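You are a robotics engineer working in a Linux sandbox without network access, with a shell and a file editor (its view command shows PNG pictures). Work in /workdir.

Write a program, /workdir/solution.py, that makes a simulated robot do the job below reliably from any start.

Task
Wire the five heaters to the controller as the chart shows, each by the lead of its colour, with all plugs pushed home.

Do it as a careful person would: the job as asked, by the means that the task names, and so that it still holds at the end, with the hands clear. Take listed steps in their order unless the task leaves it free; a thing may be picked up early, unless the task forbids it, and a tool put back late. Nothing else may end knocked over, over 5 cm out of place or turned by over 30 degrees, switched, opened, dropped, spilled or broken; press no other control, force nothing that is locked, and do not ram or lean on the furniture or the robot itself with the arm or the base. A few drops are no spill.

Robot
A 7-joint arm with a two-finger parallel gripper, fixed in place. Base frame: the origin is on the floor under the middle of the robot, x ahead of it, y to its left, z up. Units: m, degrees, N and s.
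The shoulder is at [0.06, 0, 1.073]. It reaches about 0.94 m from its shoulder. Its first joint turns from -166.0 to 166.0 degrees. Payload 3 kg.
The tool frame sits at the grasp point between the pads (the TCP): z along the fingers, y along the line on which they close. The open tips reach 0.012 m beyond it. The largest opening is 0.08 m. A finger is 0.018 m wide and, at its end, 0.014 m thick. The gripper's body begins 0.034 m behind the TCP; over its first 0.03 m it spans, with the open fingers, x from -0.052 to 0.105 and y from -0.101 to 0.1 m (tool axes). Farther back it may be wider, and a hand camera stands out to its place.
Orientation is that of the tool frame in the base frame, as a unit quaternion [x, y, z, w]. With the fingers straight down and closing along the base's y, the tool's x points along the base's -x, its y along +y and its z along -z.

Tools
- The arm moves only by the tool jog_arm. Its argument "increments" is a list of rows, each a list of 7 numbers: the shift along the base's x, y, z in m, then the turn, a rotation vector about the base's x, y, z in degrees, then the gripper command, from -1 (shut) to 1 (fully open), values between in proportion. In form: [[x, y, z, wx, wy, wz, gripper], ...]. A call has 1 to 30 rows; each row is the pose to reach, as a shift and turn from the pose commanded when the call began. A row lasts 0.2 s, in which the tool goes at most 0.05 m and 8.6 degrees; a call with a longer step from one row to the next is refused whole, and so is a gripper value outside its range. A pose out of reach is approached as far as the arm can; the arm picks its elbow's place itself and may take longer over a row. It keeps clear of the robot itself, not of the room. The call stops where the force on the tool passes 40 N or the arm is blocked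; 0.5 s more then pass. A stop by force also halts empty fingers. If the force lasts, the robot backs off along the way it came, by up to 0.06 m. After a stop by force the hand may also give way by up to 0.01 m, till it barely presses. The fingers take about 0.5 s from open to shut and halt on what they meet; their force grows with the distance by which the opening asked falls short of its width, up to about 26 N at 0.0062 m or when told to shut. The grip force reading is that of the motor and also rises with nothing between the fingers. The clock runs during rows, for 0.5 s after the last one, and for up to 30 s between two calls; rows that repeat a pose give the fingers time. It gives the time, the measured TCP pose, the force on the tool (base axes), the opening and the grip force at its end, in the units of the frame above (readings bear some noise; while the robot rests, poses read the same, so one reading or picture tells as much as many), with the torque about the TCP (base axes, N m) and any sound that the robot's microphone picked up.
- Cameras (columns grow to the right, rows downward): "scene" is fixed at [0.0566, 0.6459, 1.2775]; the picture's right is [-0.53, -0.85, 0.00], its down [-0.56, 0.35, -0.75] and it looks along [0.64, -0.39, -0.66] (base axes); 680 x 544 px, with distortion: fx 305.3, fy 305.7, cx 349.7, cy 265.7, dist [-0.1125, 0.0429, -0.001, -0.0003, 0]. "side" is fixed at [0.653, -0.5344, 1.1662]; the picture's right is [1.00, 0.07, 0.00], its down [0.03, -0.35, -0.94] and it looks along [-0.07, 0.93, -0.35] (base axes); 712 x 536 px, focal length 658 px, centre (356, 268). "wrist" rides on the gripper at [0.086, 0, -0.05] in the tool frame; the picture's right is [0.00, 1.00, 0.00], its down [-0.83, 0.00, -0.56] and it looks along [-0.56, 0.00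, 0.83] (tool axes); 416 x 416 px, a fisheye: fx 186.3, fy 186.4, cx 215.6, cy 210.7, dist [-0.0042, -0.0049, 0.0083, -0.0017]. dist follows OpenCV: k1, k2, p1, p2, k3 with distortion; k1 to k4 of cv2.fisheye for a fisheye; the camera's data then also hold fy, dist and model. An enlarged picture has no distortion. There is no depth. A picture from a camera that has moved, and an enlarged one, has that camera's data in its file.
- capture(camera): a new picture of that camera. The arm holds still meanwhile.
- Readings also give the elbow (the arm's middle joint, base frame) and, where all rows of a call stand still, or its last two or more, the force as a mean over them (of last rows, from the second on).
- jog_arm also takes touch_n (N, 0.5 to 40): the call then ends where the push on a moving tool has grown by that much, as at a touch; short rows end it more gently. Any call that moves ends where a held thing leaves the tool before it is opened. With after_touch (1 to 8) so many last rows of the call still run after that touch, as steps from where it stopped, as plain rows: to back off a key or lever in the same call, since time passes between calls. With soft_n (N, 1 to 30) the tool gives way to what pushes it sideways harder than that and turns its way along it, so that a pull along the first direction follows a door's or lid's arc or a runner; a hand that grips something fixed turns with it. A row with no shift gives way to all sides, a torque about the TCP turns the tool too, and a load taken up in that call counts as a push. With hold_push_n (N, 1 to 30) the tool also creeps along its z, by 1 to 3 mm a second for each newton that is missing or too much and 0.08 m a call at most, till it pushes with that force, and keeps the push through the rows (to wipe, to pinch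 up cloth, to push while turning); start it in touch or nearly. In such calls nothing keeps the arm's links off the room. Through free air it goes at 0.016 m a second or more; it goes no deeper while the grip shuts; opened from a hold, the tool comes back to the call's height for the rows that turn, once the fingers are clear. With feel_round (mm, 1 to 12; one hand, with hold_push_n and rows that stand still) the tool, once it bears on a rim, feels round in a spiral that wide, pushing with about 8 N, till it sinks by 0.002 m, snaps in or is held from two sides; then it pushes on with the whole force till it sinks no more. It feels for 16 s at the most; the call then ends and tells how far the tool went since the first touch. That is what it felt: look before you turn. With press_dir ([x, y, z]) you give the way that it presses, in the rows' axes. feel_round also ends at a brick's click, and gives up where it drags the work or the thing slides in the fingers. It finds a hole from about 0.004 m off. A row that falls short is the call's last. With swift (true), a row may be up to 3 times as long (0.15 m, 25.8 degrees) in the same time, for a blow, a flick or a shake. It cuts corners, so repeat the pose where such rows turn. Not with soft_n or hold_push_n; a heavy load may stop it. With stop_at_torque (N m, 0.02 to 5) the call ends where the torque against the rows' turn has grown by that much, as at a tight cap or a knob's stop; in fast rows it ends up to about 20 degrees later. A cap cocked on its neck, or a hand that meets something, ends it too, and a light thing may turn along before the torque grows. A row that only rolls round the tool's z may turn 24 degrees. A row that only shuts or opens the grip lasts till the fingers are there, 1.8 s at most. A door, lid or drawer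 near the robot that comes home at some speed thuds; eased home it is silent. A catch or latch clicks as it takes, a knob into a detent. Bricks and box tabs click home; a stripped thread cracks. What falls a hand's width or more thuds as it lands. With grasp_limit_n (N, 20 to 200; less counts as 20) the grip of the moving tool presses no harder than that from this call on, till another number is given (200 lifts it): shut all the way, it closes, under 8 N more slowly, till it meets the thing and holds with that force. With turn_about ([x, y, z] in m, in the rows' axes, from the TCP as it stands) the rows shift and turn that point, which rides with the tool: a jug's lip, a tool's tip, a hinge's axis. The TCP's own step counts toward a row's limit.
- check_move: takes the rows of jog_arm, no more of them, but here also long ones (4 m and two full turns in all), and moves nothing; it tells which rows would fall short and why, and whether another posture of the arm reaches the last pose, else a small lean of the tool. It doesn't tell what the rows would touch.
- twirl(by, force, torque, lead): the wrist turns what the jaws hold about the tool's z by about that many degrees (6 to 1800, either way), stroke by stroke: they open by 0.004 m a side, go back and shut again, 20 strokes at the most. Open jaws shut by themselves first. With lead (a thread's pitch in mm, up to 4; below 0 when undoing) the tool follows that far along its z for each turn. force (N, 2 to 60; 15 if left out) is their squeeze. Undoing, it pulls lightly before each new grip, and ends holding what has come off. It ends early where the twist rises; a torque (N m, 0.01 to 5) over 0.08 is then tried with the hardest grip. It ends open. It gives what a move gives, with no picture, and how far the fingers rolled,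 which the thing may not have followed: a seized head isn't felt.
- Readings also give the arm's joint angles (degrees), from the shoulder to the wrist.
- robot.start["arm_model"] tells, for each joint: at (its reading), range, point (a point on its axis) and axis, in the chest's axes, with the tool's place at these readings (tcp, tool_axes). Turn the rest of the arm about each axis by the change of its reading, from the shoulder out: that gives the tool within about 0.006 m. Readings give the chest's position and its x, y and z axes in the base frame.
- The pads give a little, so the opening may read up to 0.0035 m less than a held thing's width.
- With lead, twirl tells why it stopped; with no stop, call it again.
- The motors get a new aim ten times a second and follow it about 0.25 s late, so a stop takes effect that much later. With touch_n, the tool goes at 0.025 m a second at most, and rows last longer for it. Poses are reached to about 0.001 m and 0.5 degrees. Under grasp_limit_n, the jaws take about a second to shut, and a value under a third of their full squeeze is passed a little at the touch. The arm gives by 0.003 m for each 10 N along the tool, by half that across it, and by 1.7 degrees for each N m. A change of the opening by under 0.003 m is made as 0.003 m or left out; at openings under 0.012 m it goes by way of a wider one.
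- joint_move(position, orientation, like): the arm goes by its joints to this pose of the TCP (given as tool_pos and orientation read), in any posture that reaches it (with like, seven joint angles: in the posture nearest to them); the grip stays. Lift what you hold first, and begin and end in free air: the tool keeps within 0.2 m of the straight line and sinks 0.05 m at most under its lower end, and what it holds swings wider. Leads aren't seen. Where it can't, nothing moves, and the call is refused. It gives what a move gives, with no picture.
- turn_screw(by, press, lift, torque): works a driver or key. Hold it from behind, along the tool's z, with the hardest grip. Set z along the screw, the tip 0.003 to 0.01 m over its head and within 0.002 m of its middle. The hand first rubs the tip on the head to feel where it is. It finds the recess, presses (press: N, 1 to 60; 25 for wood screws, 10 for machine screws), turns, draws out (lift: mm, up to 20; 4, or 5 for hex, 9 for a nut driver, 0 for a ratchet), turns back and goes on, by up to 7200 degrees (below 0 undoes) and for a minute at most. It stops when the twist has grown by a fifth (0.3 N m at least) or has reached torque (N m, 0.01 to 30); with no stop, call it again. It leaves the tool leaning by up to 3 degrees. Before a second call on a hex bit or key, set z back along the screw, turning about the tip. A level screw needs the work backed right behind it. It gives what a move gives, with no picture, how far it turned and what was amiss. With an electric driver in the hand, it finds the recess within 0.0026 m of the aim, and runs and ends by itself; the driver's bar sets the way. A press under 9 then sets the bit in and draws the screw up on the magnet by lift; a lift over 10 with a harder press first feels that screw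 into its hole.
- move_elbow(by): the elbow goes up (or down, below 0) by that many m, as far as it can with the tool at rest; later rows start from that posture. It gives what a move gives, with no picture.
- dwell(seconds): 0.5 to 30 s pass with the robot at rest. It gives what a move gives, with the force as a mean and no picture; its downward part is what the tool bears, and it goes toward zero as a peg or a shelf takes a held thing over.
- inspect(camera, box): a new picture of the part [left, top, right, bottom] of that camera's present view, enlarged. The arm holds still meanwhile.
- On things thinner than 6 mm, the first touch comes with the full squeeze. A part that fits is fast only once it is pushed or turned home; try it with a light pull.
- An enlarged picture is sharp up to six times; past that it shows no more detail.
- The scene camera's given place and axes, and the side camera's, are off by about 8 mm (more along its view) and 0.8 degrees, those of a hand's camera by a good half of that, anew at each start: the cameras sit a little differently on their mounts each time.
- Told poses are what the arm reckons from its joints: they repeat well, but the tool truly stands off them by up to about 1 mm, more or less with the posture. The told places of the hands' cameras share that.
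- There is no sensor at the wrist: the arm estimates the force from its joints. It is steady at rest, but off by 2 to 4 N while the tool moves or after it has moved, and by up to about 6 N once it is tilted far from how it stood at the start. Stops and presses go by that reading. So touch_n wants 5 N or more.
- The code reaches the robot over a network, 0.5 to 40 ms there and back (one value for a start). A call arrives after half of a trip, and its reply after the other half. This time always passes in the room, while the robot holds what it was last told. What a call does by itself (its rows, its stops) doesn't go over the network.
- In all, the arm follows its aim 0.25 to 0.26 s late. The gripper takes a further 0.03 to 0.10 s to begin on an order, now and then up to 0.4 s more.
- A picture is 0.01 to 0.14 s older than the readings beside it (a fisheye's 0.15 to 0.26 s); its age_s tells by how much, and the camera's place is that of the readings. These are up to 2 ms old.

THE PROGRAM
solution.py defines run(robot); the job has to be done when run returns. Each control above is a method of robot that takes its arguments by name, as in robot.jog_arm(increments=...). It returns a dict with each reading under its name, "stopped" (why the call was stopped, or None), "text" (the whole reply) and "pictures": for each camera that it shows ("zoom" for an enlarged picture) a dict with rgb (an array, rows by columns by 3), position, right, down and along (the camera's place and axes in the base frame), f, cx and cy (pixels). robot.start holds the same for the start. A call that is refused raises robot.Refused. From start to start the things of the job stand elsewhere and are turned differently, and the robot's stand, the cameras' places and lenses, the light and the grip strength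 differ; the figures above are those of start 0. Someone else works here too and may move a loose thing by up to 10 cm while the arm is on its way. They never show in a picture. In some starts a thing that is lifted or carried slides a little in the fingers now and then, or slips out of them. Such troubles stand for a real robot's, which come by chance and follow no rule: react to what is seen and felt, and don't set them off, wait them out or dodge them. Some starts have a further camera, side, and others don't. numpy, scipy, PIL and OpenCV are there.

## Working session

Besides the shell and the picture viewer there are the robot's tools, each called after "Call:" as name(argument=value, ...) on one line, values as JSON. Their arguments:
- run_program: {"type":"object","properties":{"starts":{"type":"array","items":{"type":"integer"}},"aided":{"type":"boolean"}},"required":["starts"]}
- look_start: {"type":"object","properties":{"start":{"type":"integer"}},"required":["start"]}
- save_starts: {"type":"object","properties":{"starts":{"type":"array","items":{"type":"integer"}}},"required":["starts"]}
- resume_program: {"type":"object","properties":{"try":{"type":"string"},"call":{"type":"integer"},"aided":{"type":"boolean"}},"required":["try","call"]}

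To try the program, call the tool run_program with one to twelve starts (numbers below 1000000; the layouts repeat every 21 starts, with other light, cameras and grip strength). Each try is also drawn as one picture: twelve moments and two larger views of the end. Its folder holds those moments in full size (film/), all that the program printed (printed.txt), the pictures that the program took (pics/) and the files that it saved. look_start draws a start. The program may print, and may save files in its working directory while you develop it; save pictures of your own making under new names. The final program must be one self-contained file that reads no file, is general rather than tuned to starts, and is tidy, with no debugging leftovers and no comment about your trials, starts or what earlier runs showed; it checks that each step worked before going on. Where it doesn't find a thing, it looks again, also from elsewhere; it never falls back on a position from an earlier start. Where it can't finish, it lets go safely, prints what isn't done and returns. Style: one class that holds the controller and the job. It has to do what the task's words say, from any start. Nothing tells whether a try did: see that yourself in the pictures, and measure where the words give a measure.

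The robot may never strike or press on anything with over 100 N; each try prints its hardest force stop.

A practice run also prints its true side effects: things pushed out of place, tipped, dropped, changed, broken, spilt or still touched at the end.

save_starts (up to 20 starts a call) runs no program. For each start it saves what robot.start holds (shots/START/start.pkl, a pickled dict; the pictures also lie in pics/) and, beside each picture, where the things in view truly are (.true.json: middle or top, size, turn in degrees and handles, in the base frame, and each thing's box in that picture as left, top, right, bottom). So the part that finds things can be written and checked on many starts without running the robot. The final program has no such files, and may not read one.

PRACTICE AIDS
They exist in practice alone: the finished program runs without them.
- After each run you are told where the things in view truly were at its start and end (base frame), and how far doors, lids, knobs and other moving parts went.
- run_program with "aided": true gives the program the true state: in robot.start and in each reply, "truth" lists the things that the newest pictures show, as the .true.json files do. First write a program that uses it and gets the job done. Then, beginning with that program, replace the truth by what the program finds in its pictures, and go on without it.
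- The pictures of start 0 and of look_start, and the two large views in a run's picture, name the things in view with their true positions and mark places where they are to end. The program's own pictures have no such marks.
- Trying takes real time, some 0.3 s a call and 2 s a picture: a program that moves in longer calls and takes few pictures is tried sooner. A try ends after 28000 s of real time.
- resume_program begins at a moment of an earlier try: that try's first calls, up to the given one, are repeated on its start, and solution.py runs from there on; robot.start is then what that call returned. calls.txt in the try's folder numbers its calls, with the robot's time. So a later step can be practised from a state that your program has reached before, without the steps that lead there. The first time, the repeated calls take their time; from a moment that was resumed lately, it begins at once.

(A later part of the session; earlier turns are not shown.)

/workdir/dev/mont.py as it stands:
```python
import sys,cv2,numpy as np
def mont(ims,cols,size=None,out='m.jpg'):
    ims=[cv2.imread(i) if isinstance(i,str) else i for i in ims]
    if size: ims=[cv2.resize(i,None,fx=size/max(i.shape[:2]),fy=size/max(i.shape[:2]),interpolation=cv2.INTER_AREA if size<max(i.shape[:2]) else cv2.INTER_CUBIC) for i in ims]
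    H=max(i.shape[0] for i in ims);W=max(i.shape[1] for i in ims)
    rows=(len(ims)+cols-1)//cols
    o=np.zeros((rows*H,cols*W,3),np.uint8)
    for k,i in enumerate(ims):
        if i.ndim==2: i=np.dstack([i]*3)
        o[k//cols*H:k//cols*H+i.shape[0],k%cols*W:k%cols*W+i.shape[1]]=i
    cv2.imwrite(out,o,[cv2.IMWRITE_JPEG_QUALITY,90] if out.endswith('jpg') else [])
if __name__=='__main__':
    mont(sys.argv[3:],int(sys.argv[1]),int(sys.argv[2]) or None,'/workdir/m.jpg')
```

```bash
cd /workdir; sed -n 1,360p dev/p2_arm.py
```

```text
class Wiring:
    """The arm's controller and the wiring job.

    Places on the bench are (right, inward, up) from the foot of the controller's middle socket.
    An end is a lead's colour and a side: 0 for the controller, 1 for the heater.
    """

    def __init__(self, robot):
        self.robot = robot
        self.reading = robot.start
        self.grip = 1.0
        self.settled = True
        self.heard = Counter()
        self.fisheye = as_view(robot.start["pictures"]["wrist"])
        self.mount = np.zeros(6)
        self.origin = self.right = self.inward = self.rows = None
        self.ground = self.edges = self.scene = None
        self.sockets, self.seated = {}, set()
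        self.attempts, self.tried = Counter(), []
        self.held = None

    # ------------------------------------------------------------ moving

    @property
    def tcp(self):
        return np.array(self.reading["tool_pos"], float)

    @property
    def axes(self):
        return Rotation.from_quat(self.reading["orientation"]).as_matrix()

    def place(self, right, inward, up=0.0):
        return self.origin + right * self.right + inward * self.inward + up * UP

    def on_bench(self, points):
        return (points - self.origin) @ np.column_stack([self.right, self.inward, UP])

    def turn_to(self, axes):
        return Rotation.from_matrix(axes @ self.axes.T).as_rotvec(degrees=True)

    def jog(self, shift=(0, 0, 0), turn=(0, 0, 0), step=0.035, rest=0, **options):
        """Shift and turn the tool in even rows. With options, tells whether they ended the move."""
        change = np.concatenate([shift, turn]).astype(float)
        count = max(1, int(np.ceil(max(np.linalg.norm(shift) / step, np.linalg.norm(turn) / 7.5))))
        calls = -(-count // (30 - rest))
        count = -(-count // calls)
        rows = [[*map(float, change * k / count / calls), self.grip] for k in range(1, count + 1)]
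        for _ in range(calls):
            self.reading = self.robot.jog_arm(increments=rows + rows[-1:] * rest, **options)
            for line in self.reading["text"].splitlines():
                if line.startswith("heard"):
                    self.heard.update(re.findall("[a-z]+", line))
            if self.reading["stopped"]:
                self.settled = False
                if not options:
                    raise Trouble("the arm was " + self.reading["stopped"])
                return True
        self.settled = rest >= 2 and "out of reach" not in self.reading["text"]
        return False

    def move(self, place, axes, within=0.005, **options):
        """Go to a pose. While a lead is held, a pull on it ends the move."""
        guard = {"touch_n": 14} if self.held is not None and "touch_n" not in options else {}
        if self.jog(place - self.tcp, self.turn_to(axes), **options, **guard):
            if guard:
                raise Trouble("the lead was caught or lost on the way")
        elif np.linalg.norm(place - self.tcp) > within:
            raise Trouble("the arm fell short")

    def rise(self):
        missing = CARRY_HEIGHT - self.on_bench(self.tcp)[2]
        if missing > 0.005:
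            self.move(self.tcp + missing * UP, self.axes, within=0.02, step=0.02)

    def set_gap(self, gap, now=True):
        self.grip = float(np.clip(gap / 0.04 - 1, -1, 1))
        if now:
            self.jog(rest=2)

    def reaches(self, place, axes):
        row = [*map(float, place - self.tcp), *map(float, self.turn_to(axes)), self.grip]
        return "would fall short" not in self.robot.check_move(increments=[row])["text"]

    # ------------------------------------------------------------ looking

    def enlarge(self, points):
        """An enlarged picture from the hand camera that takes in these points."""
        if not self.settled:
            self.reading, self.settled = self.robot.dwell(seconds=0.5), True
        lens = remounted(changed(self.fisheye, place=self.tcp + self.axes @ LENS,
                                 axes=LENS_AXES @ self.axes.T), self.mount)
        pixels = project(lens, np.reshape(points, (-1, 3)))
        size = self.fisheye.rgb.shape[0]
        half = np.clip(np.ptp(pixels, axis=0).max() / 2 + 2, 24, size / 3)
        middle = np.clip((pixels.min(0) + pixels.max(0)) / 2, half, size - half)
        box = [int(round(edge)) for edge in (*(middle - half), *(middle + half))]
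        reply = self.robot.inspect(camera="wrist", box=box)
        return remounted(as_view(reply["pictures"]["zoom"]), self.mount)

    def close_up(self, centre, size):
        return with_shares(self.enlarge(centre + size * np.concatenate([np.eye(3), -np.eye(3)])), self.ground)

    def aim(self, target, heading, lean, distance):
        """Put the hand camera at that distance, with the target on its axis."""
        axes = hand_axes(heading, lean)
        self.move(target - axes @ (LENS + distance * LENS_AXES[2]), axes, within=0.15, rest=2)

    # ------------------------------------------------------------ surveying

    def find_leads_roughly(self):
        """The middle of the leads, and the way across them that points away from the robot."""
        strands = [s for name in ("scene", "wrist") for s in find_strands(as_view(self.robot.start["pictures"][name]))]
        first = level(self.tcp)
        for bearing in (0, 40, -40, 80, -80, None):
            groups = [[s for s in strands if abs(s[2] @ way) > 0.95] for _, _, way in strands]
            group = max(groups, key=lambda g: sum(s[0] for s in g), default=[])
            if len(group) >= 2:
                middle = np.median([s[1] for s in group], axis=0)
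                across = [np.cross(UP, s[2]) for s in group]
                return middle, level(sum(a * np.sign(a @ middle) for a in across))
            if bearing is not None:
                heading = turned(first, bearing)
                self.move(0.5 * heading + max(self.tcp[2], 1.05) * UP, hand_axes(heading, 0), rest=2)
                strands += find_strands(as_view(self.robot.capture(camera="wrist")["pictures"]["wrist"]))
        raise Trouble("the leads were not found")

    def find_rows_roughly(self, middle, inward):
        """The controller's and the heaters' sockets to about 1 cm, by triangulation."""
        right = np.cross(inward, UP)
        near = middle + 0.19 * inward + 0.03 * UP
        seen = ([], [])
        for aside, lean, distance in ((-0.07, 22, 0.36), (0.07, 22, 0.36), (-0.18, 25, 0.33), (0.18, 25, 0.33),
                                      (0.0, 15, 0.42), (-0.25, 18, 0.3), (0.25, 18, 0.3)):
            self.aim(near + aside * right, inward, lean, distance)
            for side in (-1, 1):
                view = self.enlarge(grid(near + 0.16 * side * right, right, UP, (-0.24, 0.24), (-0.05, 0.05)))
                for ringed, sightings in enumerate(seen):
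                    pixels = find_socket_row(view, near, inward, ringed)
                    if pixels is not None:
                        sightings.insert(0, (view, pixels))
            rows = [triangulate_row(sightings) for sightings in seen]
            if all(row is not None for row in rows):
                between = rows[1][2] - rows[0][2]
                if abs(between[2]) < 0.025 and np.linalg.norm(between) > 0.25:
                    return rows
        raise Trouble("the sockets were not found")

    def measure_rows(self, rows):
        """Measure the sockets from several sides, which also tells how the camera is mounted."""
        self.mount, sightings = np.zeros(6), []
        for ringed, row in enumerate(rows):
            right = level(row[4] - row[0])
            inward = np.cross(UP, right)
            for swing, lean, aside in ((0, 25, 0), (-38, 30, 0), (0, 15, -0.075),
                                       (0, -10, 0), (0, 15, 0.075), (38, 5, 0)):
                self.aim(row[2] + aside * right, turned(inward, swing), lean, 0.215)
                view = self.enlarge(grid(row[2], right, UP, (-0.135, 0.135), (-0.02, 0.04)))
                for k, socket in enumerate(row):
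                    pixel = find_socket(view, socket, inward, ringed, 0.018)
                    if pixel is not None:
                        sightings.append((view, 5 * ringed + k, pixel))
        if min(sum(s[1] == k for s in sightings) for k in range(10)) < 3:
            raise Trouble("a socket could not be measured")
        mount, sockets, miss = fit_mount(sightings, np.concatenate(rows))
        if miss > 1.0:
            raise Trouble("the views of the sockets do not agree")
        self.mount, self.rows = mount, sockets.reshape(2, 5, 3)
        self.right = level(sum(row[4] - row[0] for row in self.rows))
        self.inward = np.cross(UP, self.right)
        self.origin = np.append(self.rows[0, 2, :2], self.rows[1, :, 2].mean() - HEATER_SOCKET_HEIGHT)

    def read_chart(self, aside):
        """Which two sockets each lead joins, from the chart and the labels over the sockets."""
        labels = {}
        for side in (1, 0):
            self.aim(self.rows[side, 2] + aside * self.right, self.inward, 27, 0.21)
            view = self.enlarge(grid(self.rows[side, 2], self.right, UP, (-0.14, 0.14), (0, 0.035)))
            labels[side] = [label_above(view, socket, self.right, side == 0) for socket in self.rows[side]]
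        behind = self.rows.mean((0, 1)) + 0.19 * self.inward + 0.15 * UP
        self.aim(behind + aside * self.right, self.inward, 42, 0.45)
        colours, *printed = zip(*chart_rows(self.enlarge(grid(behind, self.right, UP, (-0.25, 0.25), (-0.13, 0.13)))))
        self.sockets = {(colour, side): self.rows[side, k] for side in (0, 1)
                        for colour, k in zip(colours, pair_up(printed[side], labels[side]))}

    def survey(self):
        rough = self.find_leads_roughly()
        for aside in (0.0, 0.025, -0.025, None):
            try:
                if self.rows is None:
                    self.measure_rows(self.find_rows_roughly(rough[0] + (aside or 0) * rough[1], rough[1]))
                return self.read_chart(aside or 0)
            except Trouble:
                if aside is None:
                    raise
                self.jog(0.05 * UP)

    def look_over_bench(self):
        """Map the leads from above and find the loose plugs."""
        self.rise()
        self.set_gap(0.08, now=False)
        ends = self.on_bench(self.rows.reshape(-1, 3))[:, 0]
        stations = np.linspace(ends.min() - 0.04, ends.max() + 0.02, 3)
        views = {}
        for station in stations[::1 if self.on_bench(self.tcp)[0] < stations[1] else -1]:
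            middle = self.place(station, -0.125)
            self.aim(middle, self.inward, -8, 0.33)
            views[station] = self.enlarge(grid(middle, self.right, self.inward, (-0.18, 0.18), (-0.18, 0.14)))
        along = np.arange(stations[0] - 0.22, stations[-1] + 0.22, 0.001)
        points = grid(self.place(0, 0, BARREL_R), self.right, self.inward, along, np.arange(-0.34, 0.004, 0.001))
        nearest = np.abs(along[:, None] - stations).argmin(1)
        image = np.concatenate([rectify(views[s], points[:, nearest == k])[0] for k, s in enumerate(stations)], 1)
        right, inward, _ = self.on_bench(points).transpose(2, 0, 1)
        if self.ground is None:
            self.ground = np.median(image[(inward > -0.2) & (inward < -0.03)], axis=0)
            logs = np.log(image / self.ground + 0.04)
            top = (np.ptp(logs, axis=2) < 0.15) & (logs.mean(2) > -0.5)
            self.edges = Record(front=inward[top.mean(1) > 0.4].min(), left=along[top.mean(0) > 0.4].min(),
                                right=along[top.mean(0) > 0.4].max())
        shares = colour_shares(image / self.ground)
        outside = np.max([self.edges.left - right, right - self.edges.right, self.edges.front - inward], 0)
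        shares[outside > 0.04] = 0
        shares[(outside > -0.003) | (inward > -0.008), -1] = 0
        maps = {colour: shares[..., k].copy() for k, colour in enumerate(COLOURS)}
        self.scene = Record(points=points, maps=maps, views=views, plugs=[])
        for colour in COLOURS:
            self.scene.plugs += self.name_ends(colour, find_plugs(points, maps, colour))

    def name_ends(self, colour, plugs):
        """The loose ones among a colour's plugs, each with the end that it is to be."""
        open_ends = [(colour, side) for side in (0, 1) if (colour, side) not in self.seated]
        taken = [self.sockets[colour, side] for side in (0, 1) if (colour, side) in self.seated]
        plugs = [p for p in plugs if all(np.linalg.norm((p.centre - s)[:2]) > 0.03 for s in taken)][:len(open_ends)]
        cost = np.array([[np.sum((p.centre - self.sockets[end]) ** 2) for end in open_ends] for p in plugs])
        if not plugs:
            return []
        return [changed(plugs[i], end=open_ends[k]) for i, k in zip(*linear_sum_assignment(cost))]

    def look_closely(self, plug, grip):
        """Measure a plug from just above a grip on it, together with the picture from above."""
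        self.set_gap(grip.gap, now=False)
        self.move(grip.tcp + 0.065 * UP, grip.axes, rest=2)
        above = min(self.scene.views.items(), key=lambda v: abs(v[0] - self.on_bench(plug.centre)[0]))[1]
        views = [self.close_up(plug.centre, 0.035), with_shares(above, self.ground)]
        sight = (above.place - plug.centre) / (above.place - plug.centre)[2]
        fits = [fit_barrel(views, plug.colour, plug.centre + up * sight, plug.axis, (0.004, 0.004, 0.004, 0.15, 0.1))
                for up in (0, 0.005, 0.01, 0.016)]
        centre, axis, support = max(fits, key=lambda fit: fit[2][0] + 0.5 * fit[2][1])
        self.note("close", plug.colour, views, centre, axis, support)
        if support[0] < 0.4 or support[1] < 0.2 or not sleeve_shows(views[0], centre, axis):
            raise Trouble(f"the {plug.colour} plug is not where it was seen")
        plug.centre, plug.axis = centre, axis

    def note(self, *what):
        pass

    # ------------------------------------------------------------ planning grips

    def home_of(self, end):
        return Record(colour=end[0], end=end, centre=self.sockets[end] - BARREL_L / 2 * self.inward, axis=self.inward)

    def plug_of(self, end):
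        """That end's plug, or None if it is loose and was not seen."""
        if end in self.seated:
            return self.home_of(end)
        return next((plug for plug in self.scene.plugs if plug.end == end), None)

    def fixed_overlap(self, points):
        """How deep the points dip into the controller, the heaters or what stands beside the bench."""
        right, inward, up = self.on_bench(points).T
        first, last = np.sort(self.on_bench(self.rows.reshape(-1, 3))[:, 0])[[0, -1]]
        row = (right > first - 0.04) & (right < last + 0.03)
        beside = (right < self.edges.left - 0.03) | (right > self.edges.right + 0.03) | (inward > 0.11)
        tops = np.select([beside, row & (inward > 0.008), row & (inward > -0.002)],
                         [0.2, HEATER_HEIGHT, CASE_HEIGHT], -1)
        return (tops - up).max()

    def plug_overlap(self, points, spared=None):
        others = [p for p in self.scene.plugs if p.end != spared] + [self.home_of(end) for end in self.seated]
        return max([(top_of(p, points) - points[:, 2]).max() for p in others], default=-1)

    def cover(self, points, colour):
        """How much of the points is covered by the lead of that colour."""
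        pixels = (self.on_bench(points) - self.on_bench(self.scene.points[0, 0]))[None, :, :2] / 0.001
        return lookup(self.scene.maps[colour], pixels).mean()

    def clutter(self, points, spared=None):
        return sum(self.cover(points, colour) for colour in COLOURS if colour != spared)

    def rated(self, grip, spared):
        """The grip with what obstacles add to its cost."""
        points = grip.tcp + hand_points(grip.width, grip.gap) @ grip.axes.T
        overlap = self.plug_overlap(points, spared)
        blocked = (overlap > 0.003 or self.fixed_overlap(points) > 0
                   or abs(angle_between(self.inward, -grip.axes[:, 0])) > 140)
        return changed(grip, cost=np.inf if blocked else grip.cost + 700 * max(overlap, 0))

    def barrel_grips(self, plug):
        """Grips across the barrel with the pin ahead, fit for plugging it in."""
        frame, grips = frame_about(plug.axis), []
        axes = hand_axes(plug.axis, LEAN + np.clip(np.degrees(plug.axis[2]), -8, 5))
        for back, gap, high in itertools.product((0.003, 0.007), (0.028, 0.022), (False, True)):
            spot = plug.centre - back * plug.axis
            sides = np.arange(0.011, gap / 2 + 0.015, 0.002)
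            if high or self.clutter(spot + combinations(span(0.006, 0.003), [*sides, *-sides], [0]) @ frame) < 0.04:
                over = spot + combinations(span(0.012, 0.002), (-0.003, 0, 0.003), [0]) @ frame
                cost = 1.0 * high + 20 * max(self.clutter(over, plug.colour) - 0.03, 0) + 40 * (back + 0.028 - gap)
                grips.append(self.rated(Record(kind="barrel", tcp=spot + (0.0115 if high else 0.0085) * UP, axes=axes,
                                               gap=gap, width=2 * BARREL_R, deeper=0, early=0.002 if high else 0.004,
                                               cost=cost), plug.end))
        return grips

    def lengthwise_grips(self, plug):
        """Grips on the barrel's two faces, which need no room beside the plug."""
        frame, grips = frame_about(plug.axis), []
        over = self.clutter(plug.centre + combinations(span(0.034, 0.002), (-0.003, 0.003), [0]) @ frame, plug.colour)
        slope = Rotation.align_vectors(plug.axis, level(plug.axis))[0].as_matrix()
        deeper = max(self.on_bench(plug.centre)[2] - BARREL_R, 0)
        for way, lean, aside, skew in itertools.product((1, -1), (5, 22, 27, 32), (0, -0.004, 0.004, 0.008), (0, -9, 9)):
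            heading = turned(way * frame[1], skew)
            axes = slope @ hand_axes(heading, lean)
            cost = (0.5 + 0.02 * lean + 100 * abs(aside) + 0.07 * abs(skew) + 4 * over
                    + abs(angle_between(self.inward, heading)) / 90)
            grips.append(self.rated(Record(kind="lengthwise", axes=axes, gap=BARREL_L + 0.01, width=BARREL_L,
                                           tcp=plug.centre + axes @ [aside, 0, -FINGER_REACH - SLEEVE_R + 0.0015],
                                           deeper=deeper, early=0.004, cost=cost), plug.end))
        return grips

    def cable_grips(self, plug):
        """Grips on the cable where it lies flat, the nearer to the plug the better."""
        grips = []
        for spot, way in self.cable_of(plug.colour):
            near = spot + combinations(span(0.009, 0.003), span(0.021, 0.003), [0]) @ frame_about(way)
            cost = 2.5 + 15 * np.linalg.norm(spot - plug.centre) + 30 * self.clutter(near, plug.colour)
            cost += sum(2 for earlier in self.tried if np.linalg.norm(earlier - spot) < 0.02)
            for heading, lean in itertools.product((way, -way), (0, 15)):
                low = FINGER_REACH * np.cos(np.radians(lean)) + 0.009 * np.sin(np.radians(lean))
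                turn = abs(angle_between(self.inward, heading))
                grips.append(self.rated(Record(kind="cable", tcp=spot + (low - BARREL_R + 0.001) * UP, gap=0.02,
                                               axes=hand_axes(heading, lean), width=2 * CABLE_R, deeper=0.002,
                                               early=0.006, cost=cost + 0.02 * lean + turn / 180), None))
        return grips

    def cable_of(self, colour):
        raised = [self.sockets[end] for end in self.seated if end[0] == colour]
        return [(spot, way) for spot, way in find_cable(self.scene.points, self.scene.maps[colour])
                if all(np.linalg.norm(spot - socket) > 0.13 for socket in raised)
                and self.on_bench(spot)[1] > self.edges.front + 0.015]

    def best_of(self, grips):
        """The cheapest grip that the arm can reach, or None."""
        usable = sorted((grip for grip in grips if np.isfinite(grip.cost)), key=lambda grip: grip.cost)
        return next((grip for grip in usable[:30] if self.reaches(grip.tcp, grip.axes)), None)

    def outwards(self, end, point):
        """How far a point lies beyond that end's socket, counted away from the other row."""
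        return (point - self.sockets[end]) @ self.right * np.sign((self.rows[end[1], 2] - self.rows.mean((0, 1))) @ self.right)

    def nuisance(self, plug, mate):
```

```bash
cd /workdir; sed -n 360,700p dev/p2_arm.py
```

```text
    def nuisance(self, plug, mate):
        """What a loose plug in that place, and its cable, would cost the other loose plugs."""
        cost = 0
        for other in self.scene.plugs:
            if other.colour != plug.colour:
                along, aside, _ = np.abs(frame_about(other.axis) @ (plug.centre - other.centre))
                cost += 1.5 * (along < 0.055 and aside < 0.04)
                if mate is not None:
                    cable = root_of(plug) + np.arange(0, 0.2, 0.01)[:, None] * unit(mate.centre - plug.centre)
                    cost += 1.5 * (np.linalg.norm(cable - other.centre, axis=1).min() < 0.025)
        return cost

    def resting_place(self, plug):
        """A clear place near a plug from which it can be taken by its barrel."""
        start, mate = self.on_bench(plug.centre), self.plug_of(other_end(plug.end))
        towards = angle_between(plug.axis, self.inward)
        reach = np.linalg.norm(self.rows[..., :2], axis=-1).max() - 0.04
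        body = combinations(np.arange(-0.04, 0.05, 0.005), span(0.01, 0.005), [-BARREL_R])
        places = []
        for right, inward, turn in combinations(start[0] + span(0.24, 0.02),
                                                np.arange(-0.135, self.edges.front + 0.05, -0.01), (0, 20, 60)):
            centre = self.place(right, inward, BARREL_R)
            distance = np.linalg.norm(centre - plug.centre)
            if (distance < 0.03 or turn > abs(towards) or np.linalg.norm(centre[:2]) > reach
                    or not self.edges.left + 0.06 < right < self.edges.right - 0.06):
                continue
            there = changed(plug, centre=centre, axis=turned(level(plug.axis), turn * np.sign(towards)))
            under = centre + body @ frame_about(there.axis)
            cost = (6 * distance + 0.01 * turn + 0.03 * max(abs(towards) - turn - 100, 0)
                    + 6 * self.clutter(under, plug.colour) + 5 * (self.plug_overlap(under, plug.end) > 0)
                    + self.nuisance(there, mate))
            if plug.end not in self.next_ends():
                cost += 100 * max(0.01 - self.outwards(plug.end, centre), 0)
            if mate is not None:
                before, after = (np.linalg.norm(root_of(p) - root_of(mate)) for p in (plug, there))
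                cost += 300 * max(after - CABLE_L + 0.025, 0) if mate.end in self.seated else 10 * abs(after - before)
            places.append((cost, there))
        best, best_cost = None, np.inf
        for cost, there in sorted(places, key=lambda place: place[0]):
            if cost < best_cost:
                cost += min(grip.cost for grip in self.barrel_grips(there))
                if cost < best_cost:
                    best, best_cost = there, cost
        if best is None:
            raise Trouble("there is no clear place on the bench")
        return best

    # ------------------------------------------------------------ handling plugs

    def holds(self, width):
        return width - 0.0035 < self.reading["finger_gap"] < width + 0.001

    def take(self, grip):
        """Come down on a grip and shut the fingers."""
        self.set_gap(grip.gap, now=False)
        self.move(grip.tcp + 0.024 * UP, grip.axes, step=0.015)
        self.move(grip.tcp - grip.deeper * UP, grip.axes, within=0.015, step=0.003, touch_n=6)
        if self.tcp[2] > grip.tcp[2] + grip.early:
            raise Trouble("something is under the fingers")
        self.set_gap(0)
        self.held = changed(grip, tcp=self.tcp, axes=self.axes)
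        if not self.holds(grip.width):
            self.let_go()
            raise Trouble("the fingers did not take hold")

    def check_hold(self):
        if not self.holds(self.held.width):
            raise Trouble("the lead slipped in the fingers")

    def let_go(self):
        gap, self.held = self.held.gap, None
        self.set_gap(gap)

    def carry(self, place, axes):
        """Lift what is held and bring it over that pose of the TCP."""
        self.rise()
        self.move(np.append(place[:2], self.tcp[2]), axes, within=0.02, step=0.02)

    def lay_down(self, height):
        """Sink to that height, or until something is touched, and let go."""
        self.jog(min(height - self.tcp[2], 0) * UP, step=0.004, touch_n=6)
        self.let_go()

    def refined(self, plug, grip):
        """The best grip of the same kind after a close look at the plug."""
        self.look_closely(plug, grip)
        grip = self.best_of(self.barrel_grips(plug) if grip.kind == "barrel" else self.lengthwise_grips(plug))
        if grip is None:
            raise Trouble(f"there is no grip on the {plug.colour} plug")
        return grip

    def shift_plug(self, plug, grip):
        """Move a plug to a clear place."""
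        if grip.kind == "cable":
            self.tried.append(np.append(grip.tcp[:2], self.origin[2] + BARREL_R))
            self.move(grip.tcp + 0.075 * UP, grip.axes)
        else:
            grip = self.refined(plug, grip)
        there = self.resting_place(plug)
        self.note("shift", plug, grip, there)
        self.take(grip)
        turn = Rotation.from_rotvec(angle_between(plug.axis, there.axis) * UP, degrees=True).as_matrix()
        place = there.centre + turn @ (self.held.tcp - plug.centre)
        self.carry(place, turn @ self.held.axes)
        self.lay_down(place[2])
        self.get_clear(CARRY_HEIGHT)

    def measure_held(self, plug, socket):
        """The held plug's middle and axis in the tool frame, seen against the bench top."""
        self.rise()
        above = self.place(self.on_bench(0.9 * socket + 0.1 * self.rows.mean((0, 1)))[0], -0.145, CARRY_HEIGHT)
        self.move(above, hand_axes(self.inward, -5), within=0.06, step=0.02)
        self.check_hold()
        carried = self.axes @ self.held.axes.T
        centre, axis = self.tcp + carried @ (plug.centre - self.held.tcp), carried @ plug.axis
        view = self.close_up(centre, 0.02)
        fits = [fit_barrel([view], plug.colour, centre + along * axis, turned(axis, tilt, self.axes[:, 1]),
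                           (0.004, 0.001, 0.003, 0.03, 0.15)) for along, tilt in combinations((0, -0.006, 0.006), (0, -12, 12))]
        centre, axis, (support,) = max(fits, key=lambda fit: fit[2][0])
        self.note("held", plug.colour, [view], centre, axis, [support])
        if support < 0.3 or not sleeve_shows(view, centre, axis):
            raise Trouble(f"the {plug.colour} plug does not sit right in the fingers")
        return (centre - self.tcp) @ self.axes, axis @ self.axes

    def enter(self, plug):
        """Bring the pin into its socket as far as it goes lightly; gives its tip in the tool frame."""
        socket = self.sockets[plug.end]
        centre, axis = self.measure_held(plug, socket)
        tip = centre + (BARREL_L / 2 + PIN_L) * axis
        axes = hand_axes(self.inward, LEAN)
        axes = Rotation.align_vectors(self.inward, axes @ axis)[0].as_matrix() @ axes
        lean = np.degrees(np.arcsin(axes[:, 2] @ self.inward))
        if not LEAN - 6 < lean < LEAN + 12 or centre @ axis < -0.006:
            raise Trouble(f"the {plug.colour} plug sits askew in the fingers")
        self.move(socket - 0.035 * self.inward - 0.007 * UP - axes @ tip, axes, step=0.02, rest=2)
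        view = self.close_up(socket, 0.02)
        pixel = find_socket(view, socket, self.inward, False, 0.004)
        self.note("socket", view, socket, pixel, lean)
        if pixel is not None:
            socket = on_plane(view, pixel, socket, self.inward)
        self.move(socket - 0.012 * self.inward - axes @ tip, axes, step=0.01)
        self.check_hold()
        self.move(socket - 0.006 * self.inward - axes @ tip, axes, step=0.004)
        self.move(socket + 0.01 * self.inward - axes @ tip, axes, step=0.002, touch_n=6)
        self.note("touch", self.depth(tip))
        self.jog(rest=2, hold_push_n=8, feel_round=4, press_dir=[float(x) for x in self.inward])
        self.note("felt", self.depth(tip))
        return tip

    def depth(self, tip):
        return self.on_bench(self.tcp + self.axes @ tip)[1]

    def push_home(self, tip):
        """Push a started plug in as far as it goes; tells whether it snapped home."""
        for force in (26, 30, 34):
            if not self.heard["snap"] and self.holds(2 * BARREL_R):
                self.jog((PIN_L + 0.013 - self.depth(tip)) * self.inward, step=0.0015, touch_n=force)
                self.note("push", self.depth(tip), self.heard["snap"])
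        return self.heard["snap"] > 0

    def leave_socket(self):
        self.let_go()
        self.jog(0.045 * UP - 0.03 * self.inward, step=0.015)

    def back_out(self):
        """Draw a held plug clear of the sockets."""
        _, inward, up = self.on_bench(self.tcp)
        if self.held.kind == "barrel" and inward > -0.08 and 0.025 < up < CARRY_HEIGHT - 0.02:
            self.jog(-(inward + 0.085) * self.inward, step=0.006, touch_n=38)

    def plug_in(self, plug, grip):
        grip = self.refined(plug, grip)
        self.note("grip", plug, grip)
        self.take(grip)
        for _ in range(3):
            self.heard["snap"] = 0
            tip = self.enter(plug)
            if self.depth(tip) > 0.015 and self.push_home(tip):
                self.seated.add(plug.end)
                return self.leave_socket()
            self.back_out()
        raise Trouble(f"the {plug.colour} plug did not go home")

    def press_again(self, plug):
        """Take a plug that has backed out of its socket a little, and push it home."""
        axes = hand_axes(self.inward, LEAN)
        grip = Record(kind="barrel", tcp=plug.centre - 0.003 * self.inward + 0.0085 * UP, axes=axes, gap=0.028,
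                      width=2 * BARREL_R, deeper=0, early=0.004)
        self.set_gap(grip.gap, now=False)
        self.move(grip.tcp + 0.05 * UP - 0.02 * self.inward, axes)
        self.take(grip)
        self.heard["snap"] = 0
        self.push_home((plug.centre + (BARREL_L / 2 + PIN_L) * self.inward - self.tcp) @ self.axes)
        self.leave_socket()

    def get_clear(self, height):
        """Lift the empty hand. Where a lead hangs on it, sink again and step aside."""
        for aside in (0.02, -0.04, 0.05, -0.06, 0):
            start = self.tcp
            if not self.jog(max(height - self.on_bench(start)[2], 0.001) * UP, step=0.01, touch_n=9):
                return
            self.jog(start - self.tcp, step=0.01, touch_n=6)
            self.jog(0.008 * UP + aside * self.axes[:, 1] * [1, 1, 0], step=0.01, touch_n=6)

    def free_hand(self):
        """Put what is held back where it was taken, as far as it goes there, and lift the hand."""
        if self.held is not None:
            with suppress(Trouble):
                self.back_out()
                if self.reading["finger_gap"] > 0.001:
                    self.carry(self.held.tcp, self.held.axes)
            self.lay_down(self.held.tcp[2] if self.reading["finger_gap"] > 0.001 else self.tcp[2])
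        self.get_clear(0.16)

    # ------------------------------------------------------------ the job

    def next_ends(self):
        """Each row is filled from the other row outwards, so that no plug has to pass over a plugged lead."""
        waiting = sorted(self.sockets.keys() - self.seated,
                         key=lambda end: abs((self.sockets[end] - self.rows.mean((0, 1))) @ self.right))
        return [end for k, end in enumerate(waiting) if all(earlier[1] != end[1] for earlier in waiting[:k])]

    def stand_in(self, end):
        """For a plug that is out of sight: the far end of what shows of its cable, or None."""
        cable = self.cable_of(end[0])
        if not cable:
            return None
        mate = self.plug_of(other_end(end)) or self.home_of(other_end(end))
        spot, way = max(cable, key=lambda c: np.linalg.norm(c[0] - mate.centre))
        way = way * np.sign(way @ (spot - mate.centre))
        return Record(colour=end[0], end=end, centre=spot + 0.06 * way, axis=way)

    def lies_on(self, other, plug):
        """Whether another loose plug, or the cable near it, is in the way of a plug."""
        around = plug.centre + combinations(0.009 + span(0.021, 0.003), span(0.015, 0.003), [0]) @ frame_about(plug.axis)
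        distance = np.linalg.norm(other.centre - plug.centre)
        return distance < 0.075 or (distance < 0.3 and self.cover(around, other.colour) > 0.02)

    def options(self, end):
        """What would bring that end on: (cost, action, plug, kinds of grip)."""
        every = (self.barrel_grips, self.lengthwise_grips, self.cable_grips)
        plug = self.plug_of(end)
        if plug is None:
            plug = self.stand_in(end)
            return [] if plug is None else [(3, self.shift_plug, plug, [self.cable_grips])]
        others = [other for other in self.scene.plugs if other.colour != plug.colour]
        in_front = [other for other in others if other.end[1] == end[1] and self.outwards(end, other.centre) < 0.04]
        return [(7 * bool(in_front), self.plug_in, plug, [self.barrel_grips]),
                (1.5 + 7 * bool(in_front), self.shift_plug, plug, every),
                *((0.5, self.shift_plug, other, every) for other in in_front),
                *((4, self.shift_plug, other, every) for other in others if self.lies_on(other, plug))]

    def choose(self):
        """The cheapest thing to do next; what has been tried before costs more."""
        choices = []
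        for rank, end in enumerate(self.next_ends()):
            for cost, action, plug, kinds in self.options(end):
                for grips in (kind(plug) for kind in kinds):
                    if grips:
                        key = (action.__name__, plug.end, grips[0].kind)
                        choices.append((cost + 2 * rank + 1.2 * self.attempts[key] ** 2, key, action, plug, grips))
        best = None
        for cost, key, action, plug, grips in sorted(choices, key=lambda c: c[0] + min(g.cost for g in c[4])):
            limit = np.inf if best is None else best[0] - cost
            grip = self.best_of([grip for grip in grips if grip.cost < limit])
            if grip is not None:
                best = (cost + grip.cost, key, partial(action, plug, grip))
        if best is None:
            raise Trouble("no lead can be taken")
        return best[1:]

    def inspect_home(self, end):
        """The plug in that socket as the hand camera shows it, or None."""
        home = self.home_of(end)
        view = self.close_up(home.centre - 0.008 * self.inward, 0.035)
        centre, axis, (support,) = max((fit_barrel([view], end[0], home.centre - out * self.inward, home.axis,
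                                                   (0.004, 0.0002, 1e-5, 0.002, 1e-4))
                                        for out in (0, 0.007, 0.014)), key=lambda fit: fit[2][0])
        self.note("home", end[0], [view], centre, axis, [support], (centre - home.centre) @ self.inward)
        return changed(home, centre=centre) if support > 0.25 else None

    def check_row(self, side):
        """Look at a row's plugs: push home what has backed out, and count what is gone as loose."""
        missing, backed_out = {end for end in self.seated if end[1] == side}, []
        for lean, aside in ((-5, 0), (-15, 0.06), (-15, -0.06)):
            if missing:
                self.rise()
                self.set_gap(0.08, now=False)
                self.aim(self.rows[side, 2] - 0.02 * self.inward + aside * self.right, self.inward, lean, 0.23)
                found = [plug for plug in map(self.inspect_home, missing) if plug is not None]
                missing -= {plug.end for plug in found}
                backed_out += [p for p in found if (self.home_of(p.end).centre - p.centre) @ self.inward > 0.002]
        self.seated -= missing
        for plug in backed_out:
            self.press_again(plug)
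        return not missing and not backed_out

    def step(self):
        """Do one piece of the job; tells whether all of it is done."""
        if self.heard["pop"] or len(self.seated) == len(self.sockets):
            self.heard["pop"] = 0
            return all([self.check_row(1), self.check_row(0)]) and len(self.seated) == len(self.sockets)
        self.look_over_bench()
        key, action = self.choose()
        self.attempts[key] += 1
        action()
        return False

    def wire(self):
        for _ in range(60):
            try:
                if self.step():
                    return
            except Trouble as trouble:
                print(f"Trying again: {trouble}.")
                self.free_hand()
        raise Trouble("too many attempts failed")

    def run(self):
        self.survey()
        self.wire()
```

```bash
cd /workdir; cat dev/debug.py; cat dev/maps.py; cat dev/replay.py; cat dev/fitshow.py; cat dev/p1b_chart.py
```

```text
import pickle, time, traceback
np.set_printoptions(precision=4, suppress=True, linewidth=200)
_print=print
_LOG=open('log.txt','w')
def print(*a): _print(*a,file=_LOG,flush=True)
class Spy:
    def __init__(s, robot):
        s.r=robot; s.start=robot.start; s.Refused=robot.Refused; s.n=0; s.log=[]; s.last=robot.start; s.tag=''; s.truth=None; s.verbose=True
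    def __getattr__(s, name):
        def call(**kw):
            r=getattr(s.r,name)(**kw); s.n+=1
            if r.get('truth'): s.truth=r['truth']
            if 'tool_pos' in r: s.last=r
            for c,p in r.get('pictures',{}).items():
                p=dict(p); p['rgb']=cv2.imencode('.png',p['rgb'])[1]
                s.log.append(dict(n=s.n,tag=s.tag,pic=p,truth=r.get('truth'),box=kw.get('box'),**{k:s.last[k] for k in ('tool_pos','orientation','finger_gap','joint angles','clock')}))
            if name=='jog_arm' and s.verbose:
                o={k:v for k,v in kw.items() if k not in('increments','press_dir')}
                j=s.job; b=(lambda p:j.on_bench(p)) if j.origin is not None else (lambda p:p)
                d=b(np.array(kw['increments'][-1][:3]))-b(np.zeros(3)); F=b(np.array(r['contact_force']))-b(np.zeros(3))
                print(f"   #{s.n} t{r['clock']} d{(d*1000).round(1).tolist()} w{np.round(kw['increments'][-1][3:6]).astype(int).tolist()} {o or ''} p{(b(np.array(r['tool_pos']))*1000).round(1).tolist()} F{F.round().astype(int).tolist()} g{r['finger_gap']} q{np.round(r['joint angles']).astype(int).tolist()}", [l[:150] for l in r['text'].split('\n')[12:] if not l.startswith(('chest','joints allow','truth','elbow'))] or '')
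            return r
        return call
class Dev(Wiring):
    def __init__(s,spy):
        super().__init__(spy); spy.job=s; s.notes=[]; s.tiles=[]; s.maps=[]; s.events=[]; s.states={}
    def pl(s,p): return f"{p.colour}{getattr(p,'end',(0,''))[1]} {(s.on_bench(p.centre)*1000).round().astype(int).tolist()} {angle_between(s.inward,p.axis):.0f}"
    def tile(s,im,txt):
        cv2.putText(im,txt,(2,12),0,0.42,(255,0,255),1); s.tiles.append(im)
    def note(s,kind,*a):
        n=s.robot.n
        if kind in('close','held','home'):
            col,views,c,ax,sup=a[:5]
            extra=f"tool {((c-s.tcp)@s.axes*1000).round(1)} pitch {np.degrees(np.arctan2(-(ax@s.axes)[0],(ax@s.axes)[2])):.1f} yaw {np.degrees((ax@s.axes)[1]):.1f}" if kind=='held' else f"at {(s.on_bench(c)*1000).round(1)} yaw {angle_between(s.inward,ax):.1f} pitch {np.degrees(ax[2]):.1f}"
            print(kind,n,col,extra,'sup',np.round(sup,2),'sleeve',sleeve_shows(views[0],c,ax),*[round(x*1000,1) for x in a[5:]])
            s.tile(draw_fit(views[0],col,c,ax,1.6,200),f"{n} {kind} {sup[0]:.2f}")
            s.notes.append((kind,n,col,c,ax,sup))
        elif kind=='socket':
            view,so,px,lean=a
            print(kind,n,None if px is None else ((s.on_bench(on_plane(view,px,so,s.inward))-s.on_bench(so))*1000).round(1),'lean',round(lean,1))
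            im=cv2.convertScaleAbs(view.rgb[...,::-1].copy(),alpha=1.4)
            if px is not None: cv2.circle(im,tuple(np.round(px).astype(int)),4,(255,0,255),-1)
            s.tile(cv2.rotate(cv2.resize(im,(200,200),interpolation=cv2.INTER_AREA),cv2.ROTATE_180),f"{n} socket")
        elif kind=='shift':
            print(kind,n,s.pl(a[0]),a[1].kind,round(a[1].cost,2),'->',s.pl(a[2])); s.events.append(f"{n}:{a[1].kind[:1].upper()}-{a[0].colour[:3]}{a[0].end[1]}")
        elif kind=='grip': print(kind,n,s.pl(a[0]),'gap',a[1].gap,'cost',round(a[1].cost,2),'up',round((a[1].tcp-a[0].centre)[2]*1000,1))
        elif kind in('touch','felt'): print(kind,n,round(a[0]*1000,1),(s.on_bench(s.tcp)*1000).round(1))
        elif kind=='push': print(kind,n,round(a[0]*1000,1),a[1])
        else: print(kind,n,*a)
    def look_over_bench(s):
        s.states[s.robot.n]=pickle.dumps({k:(vars(v) if k=='edges' and v else v) for k,v in vars(s).items() if k in('mount','origin','right','inward','rows','ground','edges','sockets','seated','attempts','tried')})
        print('=== look from call',s.robot.n,'seated',len(s.seated)); v=s.robot.verbose
        super().look_over_bench()
        sc=s.scene; print('plugs',' | '.join(s.pl(p) for p in sc.plugs))
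        st=np.array(sorted(sc.views)); near=np.abs(s.on_bench(sc.points[0])[:,:1]-st).argmin(1)
        im=np.concatenate([rectify(sc.views[x],sc.points[:,near==k])[0] for k,x in enumerate(st)],1)
        im=cv2.convertScaleAbs(im[...,::-1],alpha=190/s.ground.max())
        xy=lambda P:tuple(((s.on_bench(P)-s.on_bench(sc.points[0,0]))[:2]*1000).astype(int))
        for p in sc.plugs: cv2.line(im,xy(p.centre+.02*p.axis),xy(p.centre+.06*p.axis),(255,0,255),1)
        im=im[::-1].copy(); cv2.putText(im,str(s.robot.n),(4,24),0,0.9,(255,0,255),2); s.maps.append(im)
    def choose(s):
        k,a=super().choose(); print('choose',k,'cost',round(a.args[1].cost,2),'next',s.next_ends()); return k,a
    def free_hand(s):
        s.events.append(f"{s.robot.n}:{sys.exc_info()[1]}"[:45].replace('the ','')); super().free_hand()
import sys
def sheet(ims,cols,name,k=1):
    if not ims: return
    H,W=ims[0].shape[:2]; o=np.zeros((-(-len(ims)//cols)*H,cols*W,3),np.uint8)
    for i,m in enumerate(ims): o[i//cols*H:i//cols*H+H,i%cols*W:i%cols*W+W]=m
    cv2.imwrite(name,cv2.resize(o,None,fx=k,fy=k,interpolation=cv2.INTER_AREA),[cv2.IMWRITE_JPEG_QUALITY,88])
def run(robot):
    spy=Spy(robot); t=time.time()
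    if 'STATE' in globals():
        r=robot.dwell(seconds=0.5); r['pictures']=robot.capture(camera='wrist')['pictures']; spy.start=spy.last=r
    job=Dev(spy)
    try:
        if 'STATE' in globals():
            vars(job).update(pickle.loads(STATE)); job.edges=job.edges and Record(**job.edges); job.grip=r['finger_gap']/.04-1; job.survey=lambda:None
        job.run()
    except Exception: _print(traceback.format_exc()[-300:])
    _print('real',round(time.time()-t),'cpu',round(time.process_time()),'seated',len(job.seated),job.events)
    sheet(job.tiles,8,'tiles.jpg'); sheet(job.maps,2,'maps.jpg',0.75)
    pickle.dump(dict(log=spy.log,states=job.states,notes=job.notes,state={k:v for k,v in vars(job).items() if k in('mount','origin','right','inward','rows','ground','sockets')}),open('log.pkl','wb'))
import sys,cv2,re,numpy as np
from mont import mont
run=sys.argv[1]; calls=[int(x) for x in re.findall(r'=== look from call (\d+)',open(f'/workdir/runs/{run}/log.txt').read())]
im=cv2.imread(f'/workdir/runs/{run}/maps.jpg'); H=258; W=im.shape[1]//2
want=[min(range(len(calls)),key=lambda k:abs(calls[k]-int(c))) for c in sys.argv[2:]]
mont([im[int(k//2*H):int(k//2*H+H),k%2*W:k%2*W+W] for k in want],2,None,'/workdir/m.jpg'); print(calls)
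"""replay.py RUN CALL...: plan from the pictures of a logged look."""
import sys,time,pickle; sys.path.insert(0,'/workdir')
for f in ('p1_head','p1b_chart','p1c_plugs','p2_arm'): exec(open(f'/workdir/dev/{f}.py').read())
from dev.lg import *
from dev.lg import _U
def replay(run,call,log=None):
    log=log or load(run)[0]; states=_U(open(f'/workdir/runs/{run}/log.pkl','rb')).load()['states']
    call=min(states,key=lambda c:abs(c-call))
    j=Wiring.__new__(Wiring); j.tried=[]; j.attempts=Counter(); vars(j).update(pickle.loads(states[call])); j.edges=j.edges and Record(**j.edges)
    pics=[l for l in log if l['n']>call][:3]; it=iter(pics); j.reading=pics[0]
    j.rise=lambda:None; j.set_gap=lambda *a,**k:None; j.aim=lambda *a:None; j.reaches=lambda p,a:np.linalg.norm(p[:2])<.95
    j.enlarge=lambda p:remounted(as_view(next(it)['pic']),j.mount)
    j.look_over_bench(); return j
pl=lambda j,p:f"{p.colour}{p.end[1]} {(j.on_bench(p.centre)*1000).round().astype(int).tolist()} {angle_between(j.inward,p.axis):.0f}"
if __name__=='__main__':
    log=load(sys.argv[1])[0]
    for c in sys.argv[2:]:
        j=replay(sys.argv[1],int(c),log); t=time.time()
        print(c,' | '.join(pl(j,p) for p in j.scene.plugs))
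        for e in j.next_ends():
            for cost,act,p,kinds in j.options(e): print('   ',e,cost,act.__name__,p.end,[round(min([g.cost for g in k(p)],default=99),2) for k in kinds])
        k,a=j.choose(); print('  ->',k,round(a.args[1].cost,2),pl(j,j.resting_place(a.args[0])) if k[0]=='shift_plug' else '',round(time.time()-t,1),'s')
def draw_fit(view,colour,c,a,pad=1.3,size=300):
    _,sp,nm=outline(view,c,a); m=sp.mean(0); h=max(np.ptp(sp,axis=0))*pad*.62+6; k=size/(2*h)
    M=np.array([[k,0,size/2-k*m[0]],[0,k,size/2-k*m[1]]])
    im=cv2.warpAffine(cv2.convertScaleAbs(view.rgb[...,::-1].copy(),alpha=1.4),M,(size,size),flags=cv2.INTER_CUBIC)
    for p in sp: cv2.circle(im,tuple(((p*k+M[:,2])*16).astype(int)),12,(255,0,255),-1,cv2.LINE_AA,4)
    for x in (BARREL_L/2+PIN_L,):
        p=project(view,c+x*a); cv2.circle(im,tuple(((p*k+M[:,2])*16).astype(int)),40,(0,255,255),1,cv2.LINE_AA,4)
    return cv2.rotate(im,cv2.ROTATE_180)


# ---------------------------------------------------------------- reading the chart

def blobs(mask):
    """The connected parts of a mask as arrays of (column, row), the largest first."""
    count, labels = cv2.connectedComponents(mask.astype(np.uint8), connectivity=4)
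    return sorted((np.argwhere(labels == k)[:, ::-1] for k in range(1, count)), key=len, reverse=True)


def light_parts(grey):
    return grey > cv2.threshold(np.clip(grey, 0, 255).astype(np.uint8), 0, 255, cv2.THRESH_OTSU)[0]


def hull_mask(shape, pixels, shrink):
    mask = cv2.fillConvexPoly(np.zeros(shape, np.uint8), cv2.convexHull(pixels.astype(np.int32)), 1)
    return cv2.erode(mask, np.ones((2 * shrink + 1,) * 2, np.uint8), borderValue=0) > 0


def lettering(grey, last_sign=False):
    """The print on the light field of a picture, cut out with a narrow margin."""
    light = light_parts(grey)
    field = hull_mask(grey.shape, blobs(light)[0], 2)
    signs = blobs(field & ~light)
    signs = [s for s in signs if np.ptp(s[:, 1]) > 0.4 * np.ptp(signs[0][:, 1])]
    if not signs:
        raise Trouble("no print was found")
    ink = max(signs, key=lambda s: s[:, 0].max()) if last_sign else np.concatenate(signs)
    (left, top), (right, bottom) = np.maximum(ink.min(0) - 3, 0), ink.max(0) + 4
    return grey[top:bottom, left:right]


def likeness(word, label):
    """How well a cut-out word matches the print that fills a label."""
    room = np.array(label.shape[::-1])
    scores = []
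    for stretch, fill in combinations(np.geomspace(0.8, 1.25, 7), np.geomspace(0.62, 1.0, 20)):
        size = np.array(word.shape[::-1]) * [stretch, 1]
        size = (size * fill / (size / room).max()).astype(int)
        pattern = cv2.GaussianBlur(cv2.resize(word, size.tolist(), interpolation=cv2.INTER_AREA), (0, 0), 1.0)
        scores.append(cv2.matchTemplate(label, pattern, cv2.TM_CCOEFF_NORMED).max())
    return max(scores)


def pair_up(words, labels):
    """For each word of the chart, the index of the label that reads the same."""
    scores = np.array([[likeness(word, label) for label in labels] for word in words])
    orders = np.array(list(itertools.permutations(range(len(labels)))))
    fits = scores[np.arange(len(words)), orders]
    second, best = fits.sum(1).argsort()[-2:]
    if fits[best].min() < 0.6 or fits[best].sum() - fits[second].sum() < 0.12:
        raise Trouble("the chart and the labels could not be matched")
    return orders[best]


def chart_rows(view):
    """The chart's rows as (colour, zone lettering, heater lettering)."""
    image = cv2.resize(view.rgb[::-1, ::-1], None, fx=2, fy=2, interpolation=cv2.INTER_CUBIC).astype(np.float32)
    white = np.percentile(image.reshape(-1, 3), 93, axis=0)
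    light = (image / white).min(2) > 0.62
    for board in blobs(light)[:4]:
        width = np.ptp(board[:, 0])
        bars = [b for b in blobs(hull_mask(light.shape, board, 4) & ~light)
                if 0.25 * width < np.ptp(b[:, 0]) < 0.6 * width and np.ptp(b[:, 1]) < 0.3 * np.ptp(b[:, 0])]
        if len(bars) == len(COLOURS):
            break
    else:
        raise Trouble("the chart was not found")
    bars.sort(key=lambda b: b[:, 1].mean())
    ends = [[b[np.abs(b[:, 0] - edge) < 0.08 * np.ptp(b[:, 0])] for edge in (b[:, 0].min(), b[:, 0].max())]
            for b in bars]
    paints = [np.median(image[e[:, 1], e[:, 0]], axis=0) / white for e in map(np.concatenate, ends)]
    colours = linear_sum_assignment(-colour_shares(np.array(paints)))[1]
    regular = np.array([(x, 80 * k + 46) for k in range(len(bars)) for x in (300, 660)], np.float32)
    warp = cv2.findHomography(np.array([e.mean(0) for pair in ends for e in pair]), regular)[0]
    sheet = cv2.warpPerspective(image.mean(2), warp, (960, 80 * len(bars)), borderMode=cv2.BORDER_REPLICATE)
    return [(COLOURS[c], lettering(row[:, 140:278], True), lettering(row[:, 682:]))
            for c, row in zip(colours, np.split(sheet, len(bars)))]


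def label_above(view, socket, right, numbered):
    step = 0.0004
    points = grid(socket, right, UP, span(0.011 if numbered else 0.023, step), 0.0212 - span(0.0106, step))
    return cv2.GaussianBlur(rectify(view, points)[0].mean(2), (0, 0), 0.7)
```

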